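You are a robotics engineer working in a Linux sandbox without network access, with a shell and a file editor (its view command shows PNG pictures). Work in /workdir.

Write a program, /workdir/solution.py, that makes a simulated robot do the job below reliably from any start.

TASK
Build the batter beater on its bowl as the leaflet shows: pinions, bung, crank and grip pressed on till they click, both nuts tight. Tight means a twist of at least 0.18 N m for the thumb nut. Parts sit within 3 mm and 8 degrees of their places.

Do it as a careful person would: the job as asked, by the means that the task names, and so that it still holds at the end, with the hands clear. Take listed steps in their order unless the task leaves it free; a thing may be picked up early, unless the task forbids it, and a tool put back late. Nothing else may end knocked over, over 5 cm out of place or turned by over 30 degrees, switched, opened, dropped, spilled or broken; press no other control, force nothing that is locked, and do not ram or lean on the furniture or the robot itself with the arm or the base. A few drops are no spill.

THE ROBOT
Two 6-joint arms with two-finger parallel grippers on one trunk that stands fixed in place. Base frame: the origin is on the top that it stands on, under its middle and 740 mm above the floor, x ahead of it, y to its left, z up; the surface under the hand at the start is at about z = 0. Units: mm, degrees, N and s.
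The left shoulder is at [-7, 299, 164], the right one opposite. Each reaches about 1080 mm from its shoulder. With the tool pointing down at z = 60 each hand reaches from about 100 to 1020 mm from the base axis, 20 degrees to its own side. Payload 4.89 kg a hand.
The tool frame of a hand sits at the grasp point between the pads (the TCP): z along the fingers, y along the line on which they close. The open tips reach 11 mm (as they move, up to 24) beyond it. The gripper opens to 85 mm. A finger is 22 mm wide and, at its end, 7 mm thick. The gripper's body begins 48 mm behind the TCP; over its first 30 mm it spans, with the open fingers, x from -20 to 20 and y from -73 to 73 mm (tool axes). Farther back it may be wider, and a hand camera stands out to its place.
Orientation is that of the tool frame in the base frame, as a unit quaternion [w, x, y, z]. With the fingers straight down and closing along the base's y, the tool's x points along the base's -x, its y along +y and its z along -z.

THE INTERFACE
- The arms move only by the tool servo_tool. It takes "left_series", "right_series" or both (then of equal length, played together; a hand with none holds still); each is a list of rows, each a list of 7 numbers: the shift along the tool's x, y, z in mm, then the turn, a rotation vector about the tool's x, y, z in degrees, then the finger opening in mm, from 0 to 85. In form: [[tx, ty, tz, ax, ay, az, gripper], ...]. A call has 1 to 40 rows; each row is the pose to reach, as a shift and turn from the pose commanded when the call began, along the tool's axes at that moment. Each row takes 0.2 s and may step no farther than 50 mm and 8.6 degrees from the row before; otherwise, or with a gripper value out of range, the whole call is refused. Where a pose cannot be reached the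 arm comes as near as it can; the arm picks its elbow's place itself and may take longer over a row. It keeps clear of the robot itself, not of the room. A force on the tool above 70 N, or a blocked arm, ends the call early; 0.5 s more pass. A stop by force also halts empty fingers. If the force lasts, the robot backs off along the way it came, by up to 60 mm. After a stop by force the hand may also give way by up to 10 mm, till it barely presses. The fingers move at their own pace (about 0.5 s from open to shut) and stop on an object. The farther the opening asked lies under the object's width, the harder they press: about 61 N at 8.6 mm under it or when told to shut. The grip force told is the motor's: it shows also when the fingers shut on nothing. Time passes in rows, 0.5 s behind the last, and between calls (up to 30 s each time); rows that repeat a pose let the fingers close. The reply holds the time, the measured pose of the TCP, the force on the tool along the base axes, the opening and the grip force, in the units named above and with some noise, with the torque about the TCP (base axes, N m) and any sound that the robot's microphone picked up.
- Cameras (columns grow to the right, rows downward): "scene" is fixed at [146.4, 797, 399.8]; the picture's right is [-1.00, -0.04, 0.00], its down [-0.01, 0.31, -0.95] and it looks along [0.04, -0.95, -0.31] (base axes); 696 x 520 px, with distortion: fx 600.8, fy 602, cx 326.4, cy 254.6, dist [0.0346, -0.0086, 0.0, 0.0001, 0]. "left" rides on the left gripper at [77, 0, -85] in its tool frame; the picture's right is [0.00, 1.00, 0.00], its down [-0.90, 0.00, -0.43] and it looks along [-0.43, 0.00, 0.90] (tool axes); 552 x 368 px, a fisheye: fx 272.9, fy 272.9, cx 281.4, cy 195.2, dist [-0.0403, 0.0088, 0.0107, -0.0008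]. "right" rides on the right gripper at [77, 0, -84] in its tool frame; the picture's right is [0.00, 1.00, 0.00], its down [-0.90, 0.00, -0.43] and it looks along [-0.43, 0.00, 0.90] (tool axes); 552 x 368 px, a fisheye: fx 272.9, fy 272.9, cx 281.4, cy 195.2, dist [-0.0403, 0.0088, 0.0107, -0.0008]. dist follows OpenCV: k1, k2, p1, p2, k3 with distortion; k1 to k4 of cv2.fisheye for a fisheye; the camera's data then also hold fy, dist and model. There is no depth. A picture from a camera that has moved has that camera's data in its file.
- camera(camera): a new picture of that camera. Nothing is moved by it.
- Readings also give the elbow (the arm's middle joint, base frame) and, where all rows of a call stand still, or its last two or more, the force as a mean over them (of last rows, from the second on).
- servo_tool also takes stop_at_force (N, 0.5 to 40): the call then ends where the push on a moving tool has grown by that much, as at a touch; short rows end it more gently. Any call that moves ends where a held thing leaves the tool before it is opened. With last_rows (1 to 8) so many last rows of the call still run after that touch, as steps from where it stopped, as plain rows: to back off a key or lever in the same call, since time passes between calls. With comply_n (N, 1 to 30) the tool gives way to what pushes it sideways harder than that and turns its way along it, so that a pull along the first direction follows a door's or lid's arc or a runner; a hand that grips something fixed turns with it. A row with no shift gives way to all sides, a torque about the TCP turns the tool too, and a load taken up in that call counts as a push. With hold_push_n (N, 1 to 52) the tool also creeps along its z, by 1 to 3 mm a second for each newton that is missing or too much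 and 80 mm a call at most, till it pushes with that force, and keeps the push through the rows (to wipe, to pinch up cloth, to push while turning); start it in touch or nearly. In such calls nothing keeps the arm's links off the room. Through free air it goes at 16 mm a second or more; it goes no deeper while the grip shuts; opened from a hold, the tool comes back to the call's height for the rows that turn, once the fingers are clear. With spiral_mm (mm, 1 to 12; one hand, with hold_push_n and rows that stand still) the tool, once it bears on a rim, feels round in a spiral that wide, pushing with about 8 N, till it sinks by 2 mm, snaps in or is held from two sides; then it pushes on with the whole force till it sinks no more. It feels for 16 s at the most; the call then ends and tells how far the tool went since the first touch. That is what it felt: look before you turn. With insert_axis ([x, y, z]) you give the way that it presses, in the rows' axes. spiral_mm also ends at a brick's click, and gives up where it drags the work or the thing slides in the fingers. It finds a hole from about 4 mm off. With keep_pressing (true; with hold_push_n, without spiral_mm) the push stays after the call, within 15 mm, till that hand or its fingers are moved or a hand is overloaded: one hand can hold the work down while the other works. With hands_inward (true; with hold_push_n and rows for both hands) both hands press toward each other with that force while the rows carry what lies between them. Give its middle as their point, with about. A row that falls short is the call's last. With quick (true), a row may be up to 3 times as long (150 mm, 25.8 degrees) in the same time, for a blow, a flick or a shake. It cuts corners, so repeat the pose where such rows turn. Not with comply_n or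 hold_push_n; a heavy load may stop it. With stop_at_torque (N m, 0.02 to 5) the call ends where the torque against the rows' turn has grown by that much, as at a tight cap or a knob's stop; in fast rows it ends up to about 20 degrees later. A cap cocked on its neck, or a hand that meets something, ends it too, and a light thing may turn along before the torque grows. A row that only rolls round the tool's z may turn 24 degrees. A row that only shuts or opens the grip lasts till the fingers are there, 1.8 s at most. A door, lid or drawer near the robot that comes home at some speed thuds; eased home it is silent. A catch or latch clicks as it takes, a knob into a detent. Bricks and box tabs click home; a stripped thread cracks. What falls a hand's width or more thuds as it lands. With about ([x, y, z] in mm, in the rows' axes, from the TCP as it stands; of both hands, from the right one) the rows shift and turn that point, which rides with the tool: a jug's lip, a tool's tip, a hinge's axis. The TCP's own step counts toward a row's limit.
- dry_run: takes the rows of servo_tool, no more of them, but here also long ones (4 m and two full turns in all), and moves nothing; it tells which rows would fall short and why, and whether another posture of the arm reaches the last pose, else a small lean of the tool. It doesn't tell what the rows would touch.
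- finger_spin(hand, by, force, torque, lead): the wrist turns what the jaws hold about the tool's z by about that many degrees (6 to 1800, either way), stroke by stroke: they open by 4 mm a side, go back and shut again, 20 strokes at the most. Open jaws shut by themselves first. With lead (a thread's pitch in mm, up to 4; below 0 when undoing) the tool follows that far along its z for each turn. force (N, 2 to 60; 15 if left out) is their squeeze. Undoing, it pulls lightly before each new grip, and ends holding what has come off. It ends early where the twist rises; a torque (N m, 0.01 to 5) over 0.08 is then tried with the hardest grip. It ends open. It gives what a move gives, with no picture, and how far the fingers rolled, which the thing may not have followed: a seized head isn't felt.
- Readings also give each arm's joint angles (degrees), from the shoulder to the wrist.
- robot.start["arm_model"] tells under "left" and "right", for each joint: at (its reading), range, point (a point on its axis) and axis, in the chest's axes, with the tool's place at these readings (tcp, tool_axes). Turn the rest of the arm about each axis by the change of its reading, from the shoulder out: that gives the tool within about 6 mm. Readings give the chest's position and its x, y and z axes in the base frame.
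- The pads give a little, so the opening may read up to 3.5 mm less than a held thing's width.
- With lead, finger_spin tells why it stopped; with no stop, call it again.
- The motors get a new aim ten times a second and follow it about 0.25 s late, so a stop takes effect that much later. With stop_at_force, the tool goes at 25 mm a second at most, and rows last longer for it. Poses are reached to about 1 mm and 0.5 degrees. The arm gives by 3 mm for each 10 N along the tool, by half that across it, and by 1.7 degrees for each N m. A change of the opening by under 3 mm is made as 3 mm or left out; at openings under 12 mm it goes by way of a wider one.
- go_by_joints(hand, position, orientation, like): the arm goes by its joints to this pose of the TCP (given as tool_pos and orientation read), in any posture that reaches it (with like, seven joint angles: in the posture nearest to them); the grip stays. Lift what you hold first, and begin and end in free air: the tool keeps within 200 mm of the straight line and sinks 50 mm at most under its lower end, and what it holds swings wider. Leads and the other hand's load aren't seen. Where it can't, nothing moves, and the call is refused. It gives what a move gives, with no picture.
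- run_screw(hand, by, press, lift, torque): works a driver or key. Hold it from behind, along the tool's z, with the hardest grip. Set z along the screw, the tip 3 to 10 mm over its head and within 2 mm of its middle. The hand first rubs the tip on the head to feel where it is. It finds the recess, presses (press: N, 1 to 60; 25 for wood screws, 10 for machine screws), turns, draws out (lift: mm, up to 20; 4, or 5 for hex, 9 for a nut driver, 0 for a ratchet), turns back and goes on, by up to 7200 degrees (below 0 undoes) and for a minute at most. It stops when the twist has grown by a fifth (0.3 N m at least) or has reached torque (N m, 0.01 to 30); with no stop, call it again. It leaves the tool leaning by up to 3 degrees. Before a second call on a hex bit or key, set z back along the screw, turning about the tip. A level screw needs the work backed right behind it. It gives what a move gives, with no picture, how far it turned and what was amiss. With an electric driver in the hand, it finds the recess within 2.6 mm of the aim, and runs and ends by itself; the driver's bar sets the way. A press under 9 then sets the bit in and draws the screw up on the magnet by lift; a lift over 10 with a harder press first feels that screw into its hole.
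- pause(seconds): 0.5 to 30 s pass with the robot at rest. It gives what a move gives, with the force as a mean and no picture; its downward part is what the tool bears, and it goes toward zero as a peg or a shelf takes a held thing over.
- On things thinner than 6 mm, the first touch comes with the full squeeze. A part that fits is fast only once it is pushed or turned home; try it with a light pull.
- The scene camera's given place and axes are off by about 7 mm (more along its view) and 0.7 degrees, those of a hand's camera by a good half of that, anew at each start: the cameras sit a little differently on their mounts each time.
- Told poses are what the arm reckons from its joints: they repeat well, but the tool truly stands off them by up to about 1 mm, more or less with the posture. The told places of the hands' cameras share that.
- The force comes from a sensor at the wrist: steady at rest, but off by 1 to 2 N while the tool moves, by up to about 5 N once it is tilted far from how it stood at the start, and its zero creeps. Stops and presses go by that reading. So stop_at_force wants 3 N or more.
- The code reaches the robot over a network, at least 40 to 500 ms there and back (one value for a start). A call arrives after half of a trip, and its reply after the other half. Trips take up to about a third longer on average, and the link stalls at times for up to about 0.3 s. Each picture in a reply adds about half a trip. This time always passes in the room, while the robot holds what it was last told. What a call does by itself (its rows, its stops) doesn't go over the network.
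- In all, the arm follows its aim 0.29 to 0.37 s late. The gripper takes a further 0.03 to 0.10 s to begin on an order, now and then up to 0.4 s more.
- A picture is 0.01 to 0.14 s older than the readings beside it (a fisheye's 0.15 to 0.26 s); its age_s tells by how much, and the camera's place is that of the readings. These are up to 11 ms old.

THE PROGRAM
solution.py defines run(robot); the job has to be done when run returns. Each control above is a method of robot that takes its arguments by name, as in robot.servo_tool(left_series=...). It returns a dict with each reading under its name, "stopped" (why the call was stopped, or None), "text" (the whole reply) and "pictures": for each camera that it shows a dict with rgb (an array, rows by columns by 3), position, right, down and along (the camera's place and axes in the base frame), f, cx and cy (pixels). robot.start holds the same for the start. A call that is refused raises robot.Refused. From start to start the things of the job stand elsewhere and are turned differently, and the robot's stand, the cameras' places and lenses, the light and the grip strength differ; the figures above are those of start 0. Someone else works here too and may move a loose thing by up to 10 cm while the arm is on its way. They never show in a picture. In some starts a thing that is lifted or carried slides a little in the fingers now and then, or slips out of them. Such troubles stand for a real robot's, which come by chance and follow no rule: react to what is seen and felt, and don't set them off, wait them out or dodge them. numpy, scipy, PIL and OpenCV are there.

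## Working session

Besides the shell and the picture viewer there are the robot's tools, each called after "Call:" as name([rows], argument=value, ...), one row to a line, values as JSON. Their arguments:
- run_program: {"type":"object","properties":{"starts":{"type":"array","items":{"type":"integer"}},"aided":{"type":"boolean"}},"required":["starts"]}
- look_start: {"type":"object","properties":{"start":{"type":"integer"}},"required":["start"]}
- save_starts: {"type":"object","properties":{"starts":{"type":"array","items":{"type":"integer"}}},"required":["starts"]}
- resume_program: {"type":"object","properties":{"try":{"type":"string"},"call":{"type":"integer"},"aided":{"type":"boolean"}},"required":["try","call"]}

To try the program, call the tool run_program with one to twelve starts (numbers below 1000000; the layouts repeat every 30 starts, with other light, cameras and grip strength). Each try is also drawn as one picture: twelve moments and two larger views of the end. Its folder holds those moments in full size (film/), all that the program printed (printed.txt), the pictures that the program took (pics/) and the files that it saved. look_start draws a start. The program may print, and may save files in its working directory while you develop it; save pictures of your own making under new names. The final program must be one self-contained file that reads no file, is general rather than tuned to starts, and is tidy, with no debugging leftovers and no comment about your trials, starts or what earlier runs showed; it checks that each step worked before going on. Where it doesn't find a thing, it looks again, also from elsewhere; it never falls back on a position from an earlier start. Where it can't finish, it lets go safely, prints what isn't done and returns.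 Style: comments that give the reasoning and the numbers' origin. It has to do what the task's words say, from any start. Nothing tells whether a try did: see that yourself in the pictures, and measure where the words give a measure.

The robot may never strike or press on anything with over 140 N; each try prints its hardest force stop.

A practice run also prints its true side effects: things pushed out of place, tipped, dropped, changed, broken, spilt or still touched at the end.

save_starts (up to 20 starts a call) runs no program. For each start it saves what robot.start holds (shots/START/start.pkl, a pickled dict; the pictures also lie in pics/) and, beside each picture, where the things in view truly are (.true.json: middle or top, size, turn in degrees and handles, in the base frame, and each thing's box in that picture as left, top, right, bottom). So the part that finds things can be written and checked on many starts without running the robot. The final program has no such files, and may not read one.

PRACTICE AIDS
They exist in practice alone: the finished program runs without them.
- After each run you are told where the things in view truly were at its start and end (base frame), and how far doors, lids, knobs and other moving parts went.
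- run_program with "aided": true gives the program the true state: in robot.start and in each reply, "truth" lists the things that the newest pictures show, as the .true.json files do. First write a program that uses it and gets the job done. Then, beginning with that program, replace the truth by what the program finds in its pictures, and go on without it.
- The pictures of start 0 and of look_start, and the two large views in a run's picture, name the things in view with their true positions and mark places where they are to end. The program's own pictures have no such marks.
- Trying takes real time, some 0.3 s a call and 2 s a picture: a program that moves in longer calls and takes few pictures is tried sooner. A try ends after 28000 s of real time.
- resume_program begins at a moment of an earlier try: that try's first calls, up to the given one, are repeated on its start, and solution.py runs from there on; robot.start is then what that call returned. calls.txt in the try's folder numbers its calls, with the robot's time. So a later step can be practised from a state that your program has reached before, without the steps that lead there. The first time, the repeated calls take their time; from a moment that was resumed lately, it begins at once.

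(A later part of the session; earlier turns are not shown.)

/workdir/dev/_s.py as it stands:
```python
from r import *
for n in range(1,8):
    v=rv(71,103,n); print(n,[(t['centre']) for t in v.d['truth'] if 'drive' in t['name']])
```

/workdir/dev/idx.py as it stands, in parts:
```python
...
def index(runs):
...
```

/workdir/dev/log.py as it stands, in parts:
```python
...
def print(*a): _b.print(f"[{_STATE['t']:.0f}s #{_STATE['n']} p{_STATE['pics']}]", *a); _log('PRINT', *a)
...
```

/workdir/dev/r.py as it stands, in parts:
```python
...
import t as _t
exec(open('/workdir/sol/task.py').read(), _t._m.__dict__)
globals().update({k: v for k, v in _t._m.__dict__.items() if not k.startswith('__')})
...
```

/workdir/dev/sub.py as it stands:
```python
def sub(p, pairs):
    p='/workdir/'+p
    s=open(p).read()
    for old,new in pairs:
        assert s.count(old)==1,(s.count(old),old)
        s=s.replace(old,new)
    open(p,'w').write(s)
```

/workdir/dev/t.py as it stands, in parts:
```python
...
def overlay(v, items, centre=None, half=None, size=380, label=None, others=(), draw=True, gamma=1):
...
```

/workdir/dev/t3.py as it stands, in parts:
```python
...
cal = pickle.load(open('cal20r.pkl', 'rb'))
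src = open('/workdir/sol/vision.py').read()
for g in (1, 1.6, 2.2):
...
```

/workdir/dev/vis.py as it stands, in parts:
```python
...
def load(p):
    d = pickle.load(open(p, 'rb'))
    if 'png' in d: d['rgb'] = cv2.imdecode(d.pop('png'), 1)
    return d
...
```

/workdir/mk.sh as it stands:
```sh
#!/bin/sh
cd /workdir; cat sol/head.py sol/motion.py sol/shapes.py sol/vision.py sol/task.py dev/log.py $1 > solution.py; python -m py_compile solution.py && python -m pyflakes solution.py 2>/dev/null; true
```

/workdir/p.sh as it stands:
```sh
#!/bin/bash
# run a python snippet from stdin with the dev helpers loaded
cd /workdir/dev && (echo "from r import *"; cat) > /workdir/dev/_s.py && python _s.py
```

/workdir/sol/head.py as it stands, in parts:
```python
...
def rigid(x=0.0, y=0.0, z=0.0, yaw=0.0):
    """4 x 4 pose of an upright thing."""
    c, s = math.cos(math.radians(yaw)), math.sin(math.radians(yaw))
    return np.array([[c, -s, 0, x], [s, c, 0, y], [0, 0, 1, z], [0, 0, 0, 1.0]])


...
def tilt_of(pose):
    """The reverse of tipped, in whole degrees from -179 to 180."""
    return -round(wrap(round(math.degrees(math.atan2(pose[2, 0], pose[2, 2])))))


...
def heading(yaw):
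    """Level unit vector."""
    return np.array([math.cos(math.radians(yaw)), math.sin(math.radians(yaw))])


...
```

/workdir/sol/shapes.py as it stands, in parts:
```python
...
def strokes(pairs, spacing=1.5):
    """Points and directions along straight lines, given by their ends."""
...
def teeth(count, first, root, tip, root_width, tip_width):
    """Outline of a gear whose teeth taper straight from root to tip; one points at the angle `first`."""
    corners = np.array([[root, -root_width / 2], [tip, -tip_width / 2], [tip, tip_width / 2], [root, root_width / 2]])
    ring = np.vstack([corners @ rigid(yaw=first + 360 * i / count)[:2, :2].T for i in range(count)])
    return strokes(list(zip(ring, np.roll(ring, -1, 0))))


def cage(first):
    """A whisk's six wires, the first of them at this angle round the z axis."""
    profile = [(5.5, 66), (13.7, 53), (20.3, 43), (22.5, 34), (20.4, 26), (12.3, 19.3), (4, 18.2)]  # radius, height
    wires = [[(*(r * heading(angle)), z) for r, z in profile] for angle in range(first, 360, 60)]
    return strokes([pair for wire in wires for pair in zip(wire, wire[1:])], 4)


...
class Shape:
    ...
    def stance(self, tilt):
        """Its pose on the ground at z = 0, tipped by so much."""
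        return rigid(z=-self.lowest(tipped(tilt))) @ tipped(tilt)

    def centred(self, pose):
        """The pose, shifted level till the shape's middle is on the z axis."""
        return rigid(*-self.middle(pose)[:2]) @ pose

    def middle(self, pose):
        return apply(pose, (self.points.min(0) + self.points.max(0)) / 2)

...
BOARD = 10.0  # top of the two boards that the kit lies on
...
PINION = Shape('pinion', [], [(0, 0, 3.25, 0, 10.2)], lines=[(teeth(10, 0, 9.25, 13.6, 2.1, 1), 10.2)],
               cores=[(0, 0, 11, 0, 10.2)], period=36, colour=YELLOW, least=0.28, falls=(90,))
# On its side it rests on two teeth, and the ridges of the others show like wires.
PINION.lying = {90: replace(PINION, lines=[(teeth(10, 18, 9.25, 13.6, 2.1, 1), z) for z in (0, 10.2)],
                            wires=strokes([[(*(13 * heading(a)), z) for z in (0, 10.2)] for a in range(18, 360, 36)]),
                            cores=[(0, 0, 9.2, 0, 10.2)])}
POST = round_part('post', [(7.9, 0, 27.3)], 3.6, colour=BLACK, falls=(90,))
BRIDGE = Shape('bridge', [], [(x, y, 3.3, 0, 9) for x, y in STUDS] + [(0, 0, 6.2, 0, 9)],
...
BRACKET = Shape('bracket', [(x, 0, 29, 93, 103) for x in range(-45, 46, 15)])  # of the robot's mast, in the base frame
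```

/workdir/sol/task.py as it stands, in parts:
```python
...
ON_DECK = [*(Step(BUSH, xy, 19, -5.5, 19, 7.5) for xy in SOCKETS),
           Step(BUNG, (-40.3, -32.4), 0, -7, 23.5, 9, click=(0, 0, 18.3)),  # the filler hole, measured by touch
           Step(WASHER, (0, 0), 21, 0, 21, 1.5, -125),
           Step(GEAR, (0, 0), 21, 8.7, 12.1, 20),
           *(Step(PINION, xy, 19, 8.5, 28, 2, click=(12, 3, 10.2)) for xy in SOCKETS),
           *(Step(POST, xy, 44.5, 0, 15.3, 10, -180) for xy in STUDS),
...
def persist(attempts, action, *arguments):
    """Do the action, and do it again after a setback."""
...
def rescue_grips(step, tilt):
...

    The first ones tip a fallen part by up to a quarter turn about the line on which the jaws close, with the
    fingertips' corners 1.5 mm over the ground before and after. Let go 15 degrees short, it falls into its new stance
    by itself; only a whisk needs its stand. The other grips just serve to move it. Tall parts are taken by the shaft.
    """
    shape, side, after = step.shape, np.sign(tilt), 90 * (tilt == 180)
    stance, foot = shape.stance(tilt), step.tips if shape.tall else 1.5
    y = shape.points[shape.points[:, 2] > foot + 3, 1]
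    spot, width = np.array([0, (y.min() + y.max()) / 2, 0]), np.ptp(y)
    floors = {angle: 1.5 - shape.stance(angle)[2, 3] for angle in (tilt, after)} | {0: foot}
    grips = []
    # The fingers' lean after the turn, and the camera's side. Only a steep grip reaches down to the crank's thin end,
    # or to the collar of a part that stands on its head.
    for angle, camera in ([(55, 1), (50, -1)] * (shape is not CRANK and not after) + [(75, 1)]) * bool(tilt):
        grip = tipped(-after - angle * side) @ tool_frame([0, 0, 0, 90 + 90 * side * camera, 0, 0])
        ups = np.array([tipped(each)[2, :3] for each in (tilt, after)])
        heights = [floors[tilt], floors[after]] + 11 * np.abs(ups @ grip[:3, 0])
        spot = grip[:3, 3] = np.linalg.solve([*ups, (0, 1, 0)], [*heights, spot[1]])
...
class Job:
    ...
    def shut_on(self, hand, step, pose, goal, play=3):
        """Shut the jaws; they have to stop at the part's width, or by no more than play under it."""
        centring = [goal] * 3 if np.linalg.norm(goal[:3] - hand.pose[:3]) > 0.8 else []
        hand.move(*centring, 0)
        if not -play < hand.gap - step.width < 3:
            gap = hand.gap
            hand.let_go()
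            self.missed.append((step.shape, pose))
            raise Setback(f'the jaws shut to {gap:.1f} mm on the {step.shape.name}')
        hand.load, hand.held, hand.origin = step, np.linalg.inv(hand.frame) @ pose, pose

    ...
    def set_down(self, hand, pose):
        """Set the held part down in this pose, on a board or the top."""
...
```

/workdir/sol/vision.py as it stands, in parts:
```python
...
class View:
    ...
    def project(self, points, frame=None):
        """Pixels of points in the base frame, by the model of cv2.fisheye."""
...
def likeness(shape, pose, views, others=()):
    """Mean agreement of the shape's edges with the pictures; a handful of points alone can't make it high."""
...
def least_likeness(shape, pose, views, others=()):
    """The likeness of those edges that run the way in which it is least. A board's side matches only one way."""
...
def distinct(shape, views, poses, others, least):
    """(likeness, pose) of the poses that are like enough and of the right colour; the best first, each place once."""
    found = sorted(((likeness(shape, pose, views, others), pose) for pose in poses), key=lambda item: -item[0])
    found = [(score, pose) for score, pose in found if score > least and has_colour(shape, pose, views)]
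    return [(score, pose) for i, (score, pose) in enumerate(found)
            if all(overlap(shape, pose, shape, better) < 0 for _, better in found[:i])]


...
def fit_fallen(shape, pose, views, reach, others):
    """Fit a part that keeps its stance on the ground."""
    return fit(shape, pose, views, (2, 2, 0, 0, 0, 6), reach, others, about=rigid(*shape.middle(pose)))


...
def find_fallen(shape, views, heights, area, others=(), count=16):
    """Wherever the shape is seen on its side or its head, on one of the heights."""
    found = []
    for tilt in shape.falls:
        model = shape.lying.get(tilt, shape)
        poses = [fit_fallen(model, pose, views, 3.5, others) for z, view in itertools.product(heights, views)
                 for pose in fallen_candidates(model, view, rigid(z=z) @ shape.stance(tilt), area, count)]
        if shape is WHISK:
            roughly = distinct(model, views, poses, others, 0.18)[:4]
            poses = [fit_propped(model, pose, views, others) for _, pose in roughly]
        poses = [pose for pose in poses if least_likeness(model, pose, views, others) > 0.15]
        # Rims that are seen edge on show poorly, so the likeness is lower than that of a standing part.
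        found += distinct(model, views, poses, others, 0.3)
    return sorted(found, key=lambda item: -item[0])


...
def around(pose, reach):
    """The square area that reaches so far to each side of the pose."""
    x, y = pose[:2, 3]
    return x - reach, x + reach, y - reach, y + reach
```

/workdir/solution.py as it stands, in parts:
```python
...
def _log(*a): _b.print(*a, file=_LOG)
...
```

Call:
resume_program(try="068_start103", call=293, aided=true)

```text
start 103: the program ran to its end; ended at 1072 s after 206 calls; force stops 0; side effects: none; picture: runs/072_start103/film.png
truly, at the start (base frame, mm): whisking bowl middle [146.0, -6.0, 44.0], turned -94.0 degrees; wire whisk head middle [192.0, 245.0, 64.0], turned -90.0 degrees; wire whisk head middle [192.0, 155.0, 64.0], turned -90.0 degrees; gear deck middle [52.0, 200.0, 39.0], turned -90.0 degrees; beater bush middle [5.0, -164.0, 17.0], turned -90.0 degrees; bridge post middle [121.0, -164.0, 24.0], turned -90.0 degrees; beater bush middle [5.0, -230.0, 17.0], turned -90.0 degrees; gear washer middle [121.0, -296.0, 15.0], turned -90.0 degrees; drive gear middle [188.0, -168.0, 38.0], turned -90.0 degrees; gear bridge middle [262.0, 200.0, 15.0], turned 0.0 degrees; small pinion middle [63.0, -164.0, 15.0], turned -90.0 degrees; thumb nut middle [5.0, -296.0, 17.0], turned -90.0 degrees; small pinion middle [63.0, -230.0, 15.0], turned -90.0 degrees; thumb nut middle [63.0, -296.0, 17.0], turned -90.0 degrees; beater crank middle [258.0, -204.0, 22.0], turned -90.0 degrees; crank grip middle [185.0, -238.0, 27.0], turned -90.0 degrees
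truly, at the end (base frame, mm): whisking bowl middle [167.0, -5.0, 44.0], turned -95.0 degrees; wire whisk head middle [170.0, 29.0, 59.0], turned -95.0 degrees; wire whisk head middle [164.0, -39.0, 59.0], turned -94.0 degrees; gear deck middle [167.0, -5.0, 109.0], turned -95.0 degrees; beater bush middle [117.0, 70.0, 9.0], turned 163.0 degrees; bridge post middle [121.0, -164.0, 24.0], turned -90.0 degrees; beater bush middle [170.0, 29.0, 95.0], turned -38.0 degrees; bridge post middle [121.0, -230.0, 24.0], turned -90.0 degrees; gear washer middle [121.0, -296.0, 15.0], turned -90.0 degrees; drive gear middle [161.0, -182.0, 38.0], turned -89.0 degrees; gear bridge middle [262.0, 200.0, 15.0], turned 0.0 degrees; thumb nut middle [5.0, -296.0, 17.0], turned -90.0 degrees; small pinion middle [63.0, -230.0, 15.0], turned -90.0 degrees; thumb nut middle [63.0, -296.0, 17.0], turned -90.0 degrees; beater crank middle [258.0, -204.0, 22.0], turned -90.0 degrees; crank grip middle [185.0, -238.0, 27.0], turned -90.0 degrees
[622s #51 p13] Trying again: the jaws shut to 29.2 mm on the pinion.
[668s #75 p19] Trying again: the pinion was no longer there.
[715s #95 p25] Trying again: the pinion was no longer there.
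[879s #131 p43] Trying again: no pinion was found.
```

```bash
cd /workdir && grep -v "no way\|pic p\|  dry\|^  l \|lined\|survey" runs/072_start103/log.txt | cut -c1-170 | grep -v "grasp \[-58.5\|grasp \[-135\. \|grasp \[-211.5" | sed -n 1,45p
```

```text
-- find_work
-- search_work
* work True [166.58, -4.83, 93.12, -0.03, 0.01, -5.17] like 0.77 [([167.0, -5.0, 109.0], -95.0, 0)]
-- inspect pinion p4 [151.0, -131.0, 24.0] t90
* inspected p7 [150.0, -130.0, 24.0] t90 [([150.0, -130.0, 24.0], 130.0, 90), ([63.0, -230.0, 15.0], -90.0, 0)]
-- rescue
* grasp [-80.  -0.] at [ 150. -130.   36.]
* grasp [-120.   -0.] at [400. 160.  25.]
* grasp [-180.   35.] at [419. 160.  27.]
* grasp [-120.  -40.] at [396. 153.  28.]
-- set_down
-- inspect pinion p9 [400.0, 160.0, 14.0] t90
* inspected p11 [398.0, 156.0, 14.0] t90 [([398.0, 157.0, 14.0], 60.0, 90), ([63.0, -230.0, 15.0], -90.0, 0)]
-- rescue
* grasp [-33.6  35. ] at [382. 167.  27.]
* grasp [-120.  -40.] at [396. 153.  28.]
PRINT Trying again: the jaws shut to 29.2 mm on the pinion.
-- inspect pinion p16 [394.0, 152.0, 14.0] t90
* inspected p18 [394.0, 152.0, 14.0] t90 [([396.0, 154.0, 14.0], 59.0, 90), ([63.0, -230.0, 15.0], -90.0, 0)]
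-- rescue
* grasp [-32.4  -0. ] at [400. 148.  25.]
* grasp [-120.   -0.] at [396. 154.  25.]
* grasp [-120.  -40.] at [390. 143.  27.]
* grasp [-120.   35.] at [404. 167.  29.]
PRINT Trying again: the pinion was no longer there.
-- inspect pinion p22 [396.0, 154.0, 14.0] t90
* inspected p24 [394.0, 151.0, 14.0] t90 [([396.0, 154.0, 14.0], 59.0, 90), ([63.0, -230.0, 15.0], -90.0, 0)]
-- rescue
* grasp [-30.9  35. ] at [378. 161.  27.]
* grasp [-120.  -40.] at [396. 153.  28.]
PRINT Trying again: the pinion was no longer there.
PRINT Trying again: no pinion was found.
-- inspect pinion p46 [395.0, 152.0, 14.0] t90
* inspected p48 [394.0, 152.0, 14.0] t90 [([396.0, 154.0, 14.0], 59.0, 90), ([63.0, -230.0, 15.0], -90.0, 0)]
-- rescue
* grasp [-33.  -0.] at [400. 148.  25.]
* grasp [-120.   -0.] at [396. 154.  25.]
* grasp [-120.  -40.] at [390. 143.  27.]
* grasp [-120.   35.] at [404. 167.  29.]
-- set_down
-- inspect pinion p50 [400.0, 160.0, 14.0] t90
* inspected p52 None [([401.0, 161.0, 14.0], -26.0, 90), ([63.0, -230.0, 15.0], -90.0, 0)]
-- inspect pinion p58 [62.0, -230.0, 15.0] t0
* inspected p61 [63.0, -230.0, 15.0] t0 [([401.0, 161.0, 14.0], -26.0, 90), ([63.0, -230.0, 15.0], -90.0, 0)]
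-- take
```

```bash
cd /workdir && ./p.sh <<'E'
M=PINION.lying[90]
ims=[]
for n in (16,17,18,24,50,51):
    v=rv(72,103,n); t=max((t for t in v.d['truth'] if 'pinion' in t['name']),key=lambda t:t['centre'][0])
    p=rigid(*t['centre'][:2],0,t['yaw']-90)@PINION.centred(PINION.stance(90))
    c=v.project(np.array(t['centre'],float))
    ims.append(np.vstack([overlay(v,it,centre=c,half=36,size=260) for it in ([],[(M,p)])]))
cv2.imwrite('/tmp/a.png',np.hstack(ims))
E
```

```text
(no output)
```

View /tmp/a.png

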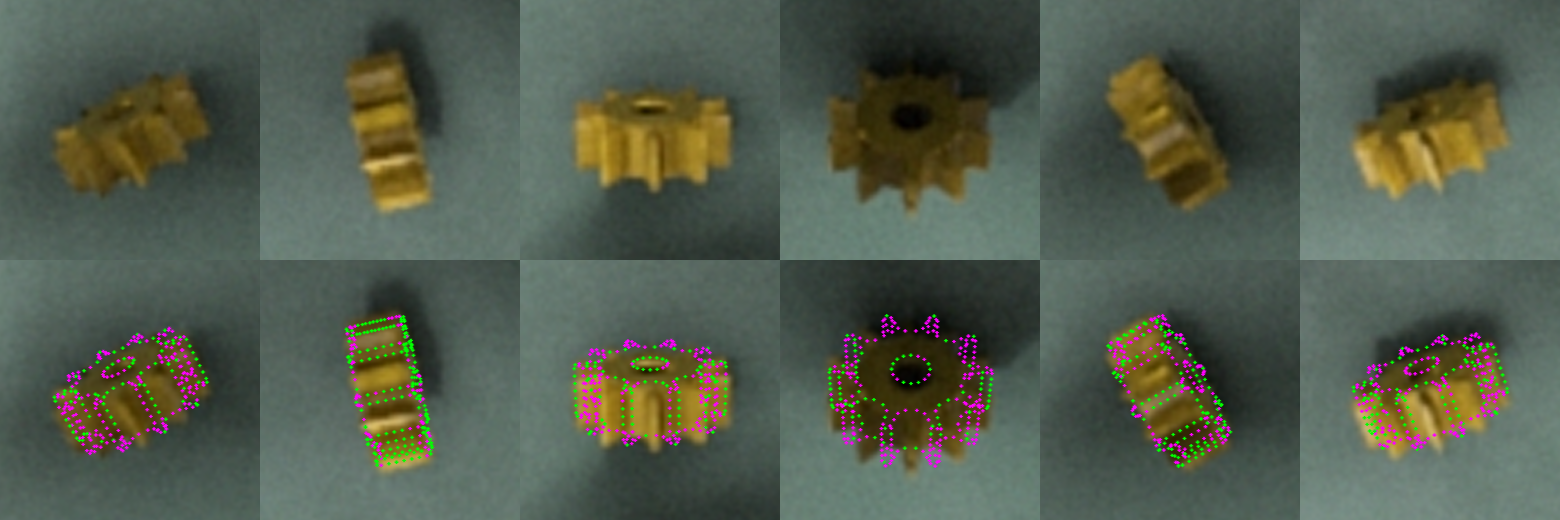

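```bash
cd /workdir && ./p.sh <<'E'
def ridged(first,r=13): return replace(PINION, lines=[(teeth(10, first, 9.25, 13.6, 2.1, 1), z) for z in (0, 10.2)], wires=strokes([[(*(r * heading(first+a)), z) for z in (0, 10.2)] for a in range(0, 360, 36)]),cores=[(0,0,9.2,0,10.2)])
PINION.falls=(90,-90)
sets={'4.5':{90:ridged(4.5),-90:ridged(13.5)},'0/18':{90:ridged(0),-90:ridged(18)}}
for run,ns,reach,nx in ((72,(1,2,3),150,None),(72,(4,5,6),30,7),(72,(9,10),30,11),(72,(13,14,15),150,None),(72,(16,17),30,18),(72,(22,23),30,24),(72,(46,47),30,48),(72,(50,51),30,None),(72,(52,53,54),150,None),(72,(58,59,60),30,None)):
    vs=[rv(run,103,n) for n in ns]
    T=[t for v in vs for t in v.d['truth'] if 'pinion' in t['name']]; t=(min if ns[0]==58 else max)(T,key=lambda t:t['centre'][0])
    work=[(vs[0].model,vs[0].work),(BRACKET,rigid())]
    print(ns,t['centre'],t['yaw'])
    for k,m in sets.items():
        PINION.lying=m
        r=find_fallen(PINION,vs,(BOARD,0),around(rigid(*t['centre'][:2]),reach),work)
        extra=''
        if r and nx:
            w=[rv(run,103,nx)]; s,p=max(((s,fit_fallen(s,r[0][1],w,5,work)) for s in m.values()),key=lambda i:likeness(*i,w)); extra=round(least_likeness(s,p,w,work),2),(PINION.middle(p)-t['centre']).round(1).tolist()
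        print('  ',k,[(round(float(s),2),round(float(least_likeness(m[tilt_of(p)],p,vs,work)),2),(PINION.middle(p)-t['centre']).round(1).tolist()) for s,p in r],extra)
E
```

```text
(1, 2, 3) [150.0, -130.0, 24.0] 130.0
   4.5 [(0.46, 0.35, [-1.0, 1.1, -0.4]), (0.45, 0.3, [-0.1, -0.1, -0.4])] 
   0/18 [(0.43, 0.32, [-1.5, 1.7, -0.4]), (0.42, 0.28, [0.9, -1.3, -0.4])] 
(4, 5, 6) [150.0, -130.0, 24.0] 130.0
   4.5 [(0.34, 0.2, [-1.3, 1.4, -0.4]), (0.33, 0.2, [0.5, -1.0, -0.4])] (np.float64(0.16), [-1.8, 1.6, -0.4])
   0/18 [(0.34, 0.25, [-2.1, 2.1, -0.4]), (0.33, 0.17, [0.5, -0.9, -0.4])] (np.float64(0.13), [-2.3, 2.2, -0.4])
(9, 10) [398.0, 157.0, 14.0] 60.0
   4.5 [(0.36, 0.29, [0.4, 0.6, -0.4]), (0.32, 0.24, [0.3, 0.6, -0.4])] (np.float64(0.28), [1.1, -1.1, -0.4])
   0/18 [(0.35, 0.27, [0.7, 1.4, -0.4]), (0.33, 0.22, [-0.2, -0.7, -0.4])] (np.float64(0.17), [1.6, -0.5, -0.4])
(13, 14, 15) [396.0, 154.0, 14.0] 59.0
   4.5 [(0.45, 0.21, [-0.7, 0.0, -0.4]), (0.42, 0.25, [-0.8, -0.2, 9.6])] 
   0/18 [(0.47, 0.22, [-0.4, 0.5, -0.4]), (0.43, 0.27, [-1.7, -1.5, -0.4])] 
(16, 17) [396.0, 154.0, 14.0] 59.0
   4.5 [(0.34, 0.29, [0.0, 0.2, -0.4]), (0.33, 0.23, [2.0, 3.3, -0.4])] (np.float64(0.15), [1.2, 0.4, -0.4])
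   0/18 [(0.35, 0.28, [-0.5, -0.6, -0.4]), (0.31, 0.25, [-1.8, -2.3, -0.4])] (np.float64(0.17), [0.7, -0.8, -0.4])
(22, 23) [396.0, 154.0, 14.0] 59.0
   4.5 [(0.33, 0.25, [-0.1, -0.9, -0.4]), (0.32, 0.25, [-1.1, -1.8, -0.4])] (np.float64(0.19), [0.6, -0.7, -0.4])
   0/18 [(0.33, 0.26, [-0.3, -0.9, -0.4]), (0.32, 0.26, [-1.8, -2.7, -0.4])] (np.float64(0.18), [1.0, -0.9, -0.4])
(46, 47) [396.0, 154.0, 14.0] 59.0
   4.5 [(0.37, 0.27, [0.1, 0.4, -0.4]), (0.33, 0.27, [-1.0, -1.2, -0.4])] (np.float64(0.17), [0.5, -0.3, -0.4])
   0/18 [(0.33, 0.24, [-1.7, -2.3, -0.4]), (0.33, 0.24, [0.6, 1.4, -0.4])] (np.float64(0.16), [-1.4, -3.0, -0.4])
(50, 51) [401.0, 161.0, 14.0] -26.0
   4.5 [] 
   0/18 [] 
(52, 53, 54) [401.0, 161.0, 14.0] -26.0
   4.5 [(0.47, 0.17, [-0.8, 0.4, -0.4]), (0.46, 0.17, [-0.6, 0.4, 9.6])] 
   0/18 [(0.45, 0.17, [-0.0, 0.1, 9.6]), (0.44, 0.15, [-1.4, 0.8, 9.6])] 
(58, 59, 60) [63.0, -230.0, 15.0] -90.0
   4.5 [] 
   0/18 [] 
```

```bash
cd /workdir/dev && python - <<'E'
from sub import sub
sub('sol/shapes.py',[
('''# On its side it rests on two teeth, and the ridges of the others show like wires.
PINION.lying = {90: replace(PINION, lines=[(teeth(10, 18, 9.25, 13.6, 2.1, 1), z) for z in (0, 10.2)],
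                            wires=strokes([[(*(13 * heading(a)), z) for z in (0, 10.2)] for a in range(18, 360, 36)]),
                            cores=[(0, 0, 9.2, 0, 10.2)])}
''','''# On its side it may stop at any turn; two, each seen from either face, come near enough. Its ridges show like wires.
PINION.lying = {tilt: replace(PINION, lines=[(teeth(10, turn, 9.25, 13.6, 2.1, 1), z) for z in (0, 10.2)],
                              wires=ridges(10, turn, 13, 10.2), cores=[(0, 0, 9.2, 0, 10.2)])
                for tilt, turn in ((90, 4.5), (-90, 13.5))}
'''),
("least=0.28, falls=(90,))","least=0.28, falls=(90, -90))"),
('''def cage(first):''','''def ridges(count, first, r, height):
    """Upright lines along the tips of such teeth."""
    return strokes([[(*(r * heading(first + 360 * i / count)), z) for z in (0, height)] for i in range(count)])


def cage(first):''')])
sub('sol/vision.py',[("found += distinct(model, views, poses, others, 0.3)","found += distinct(model, views, poses, others, min(0.3, 0.9 * shape.least))")])
sub('sol/task.py',[("2, 0]), np.ptp(y)\n","2, 0]), max(np.ptp(y), step.width)\n")])
E
cd ..; awk 'length>120' sol/*.py; python dev/resume2.py 66 103 1 <<'E'
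step = next(s for s in ON_DECK if s.shape is PINION)
job.to_do = ON_DECK[ON_DECK.index(step):] + ON_DECK[1:ON_DECK.index(step)]
job.fell[PINION] = np.array([170, -160])
job.missed = [(PINION, rigid(63, -230, 10)), (PINION, rigid(0, -209, 10))] * 2
persist(4, job.fetch, left, step)
_log('FETCHED', left.load and left.load.shape.name, left.gap)
job.set_down(left, left.origin)
E
python -m py_compile solution.py
```

```text
(no output)
```

Call:
resume_program(try="068_start103", call=293, aided=true)

```text
start 103: the program ran to its end; ended at 832 s after 157 calls; force stops 0; side effects: none; picture: runs/073_start103/film.png
truly, at the start (base frame, mm): whisking bowl middle [146.0, -6.0, 44.0], turned -94.0 degrees; wire whisk head middle [192.0, 245.0, 64.0], turned -90.0 degrees; wire whisk head middle [192.0, 155.0, 64.0], turned -90.0 degrees; gear deck middle [52.0, 200.0, 39.0], turned -90.0 degrees; beater bush middle [5.0, -164.0, 17.0], turned -90.0 degrees; bridge post middle [121.0, -164.0, 24.0], turned -90.0 degrees; beater bush middle [5.0, -230.0, 17.0], turned -90.0 degrees; gear washer middle [121.0, -296.0, 15.0], turned -90.0 degrees; drive gear middle [188.0, -168.0, 38.0], turned -90.0 degrees; gear bridge middle [262.0, 200.0, 15.0], turned 0.0 degrees; small pinion middle [63.0, -164.0, 15.0], turned -90.0 degrees; thumb nut middle [5.0, -296.0, 17.0], turned -90.0 degrees; small pinion middle [63.0, -230.0, 15.0], turned -90.0 degrees; thumb nut middle [63.0, -296.0, 17.0], turned -90.0 degrees; beater crank middle [258.0, -204.0, 22.0], turned -90.0 degrees; crank grip middle [185.0, -238.0, 27.0], turned -90.0 degrees
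truly, at the end (base frame, mm): whisking bowl middle [167.0, -5.0, 44.0], turned -95.0 degrees; wire whisk head middle [170.0, 29.0, 59.0], turned -95.0 degrees; wire whisk head middle [164.0, -39.0, 59.0], turned -94.0 degrees; gear deck middle [167.0, -5.0, 109.0], turned -95.0 degrees; beater bush middle [117.0, 70.0, 9.0], turned 163.0 degrees; bridge post middle [120.0, -164.0, 24.0], turned -90.0 degrees; beater bush middle [170.0, 29.0, 95.0], turned -38.0 degrees; bridge post middle [121.0, -230.0, 24.0], turned -90.0 degrees; gear washer middle [121.0, -296.0, 15.0], turned -90.0 degrees; drive gear middle [160.0, -181.0, 38.0], turned -89.0 degrees; gear bridge middle [262.0, 200.0, 15.0], turned 0.0 degrees; small pinion middle [401.0, 162.0, 5.0], turned -88.0 degrees; thumb nut middle [5.0, -296.0, 17.0], turned -90.0 degrees; small pinion middle [63.0, -230.0, 15.0], turned -90.0 degrees; thumb nut middle [63.0, -296.0, 17.0], turned -90.0 degrees; beater crank middle [258.0, -203.0, 22.0], turned -90.0 degrees
[598s #26 p8] Trying again: the fingers met something on their way down.
[660s #52 p16] Trying again: the jaws shut to 28.7 mm on the pinion.
```

```bash
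cd /workdir && grep -v "no way\|pic p\|  dry\|^  l \|lined\|survey" runs/073_start103/log.txt | cut -c1-170 | grep -v "grasp \[" | sed -n 1,45p
```

```text
-- find_work
-- search_work
* work True [166.58, -4.83, 93.12, -0.03, 0.01, -5.17] like 0.77 [([167.0, -5.0, 109.0], -95.0, 0)]
-- inspect pinion p4 [149.0, -129.0, 24.0] t90
* inspected p7 [148.0, -128.0, 24.0] t90 [([150.0, -130.0, 24.0], 130.0, 90), ([63.0, -230.0, 15.0], -90.0, 0)]
-- rescue
PRINT Trying again: the fingers met something on their way down.
-- inspect pinion p11 [148.0, -128.0, 24.0] t90
* inspected p14 [149.0, -130.0, 24.0] t-90 [([149.0, -129.0, 24.0], 131.0, 90), ([63.0, -230.0, 15.0], -90.0, 0)]
-- rescue
PRINT Trying again: the jaws shut to 28.7 mm on the pinion.
-- inspect pinion p19 [149.0, -130.0, 24.0] t90
* inspected p22 [149.0, -131.0, 24.0] t-90 [([149.0, -130.0, 24.0], 129.0, 90), ([63.0, -230.0, 15.0], -90.0, 0)]
-- rescue
-- set_down
-- inspect pinion p24 [400.0, 160.0, 14.0] t-90
* inspected p26 [401.0, 162.0, 14.0] t90 [([401.0, 163.0, 14.0], 61.0, 90), ([63.0, -230.0, 15.0], -90.0, 0)]
-- rescue
-- set_down
-- inspect pinion p28 [400.0, 160.0, 14.0] t90
* inspected p30 [400.0, 160.0, 14.0] t-90 [([400.0, 161.0, 14.0], -30.0, 90), ([63.0, -230.0, 15.0], -90.0, 0)]
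-- rescue
-- set_down
-- inspect pinion p32 [400.0, 160.0, 6.0] t-15
* inspected p34 [401.0, 162.0, 5.0] t0 [([401.0, 162.0, 5.0], -88.0, 180), ([63.0, -230.0, 15.0], -90.0, 0)]
-- take
FETCHED pinion 28.4
-- set_down
```

```bash
cd /workdir/dev && python - <<'E'
from sub import sub
sub('sol/task.py',[
('''        """Shut the jaws; they have to stop at the part's width, or by no more than play under it."""
''','''        """Shut the jaws; they have to stop within play of the part's width."""
'''),
("        if not -play < hand.gap - step.width < 3:\n","        if abs(hand.gap - step.width) > play:\n")])
E
cd ..; cat sol/head.py sol/motion.py sol/shapes.py sol/vision.py sol/task.py > solution.py && python -m py_compile solution.py; awk 'length>120' solution.py | wc -l; cp -r sol bak/sol_074; cp solution.py bak/solution_074.py
```

```text
0
```

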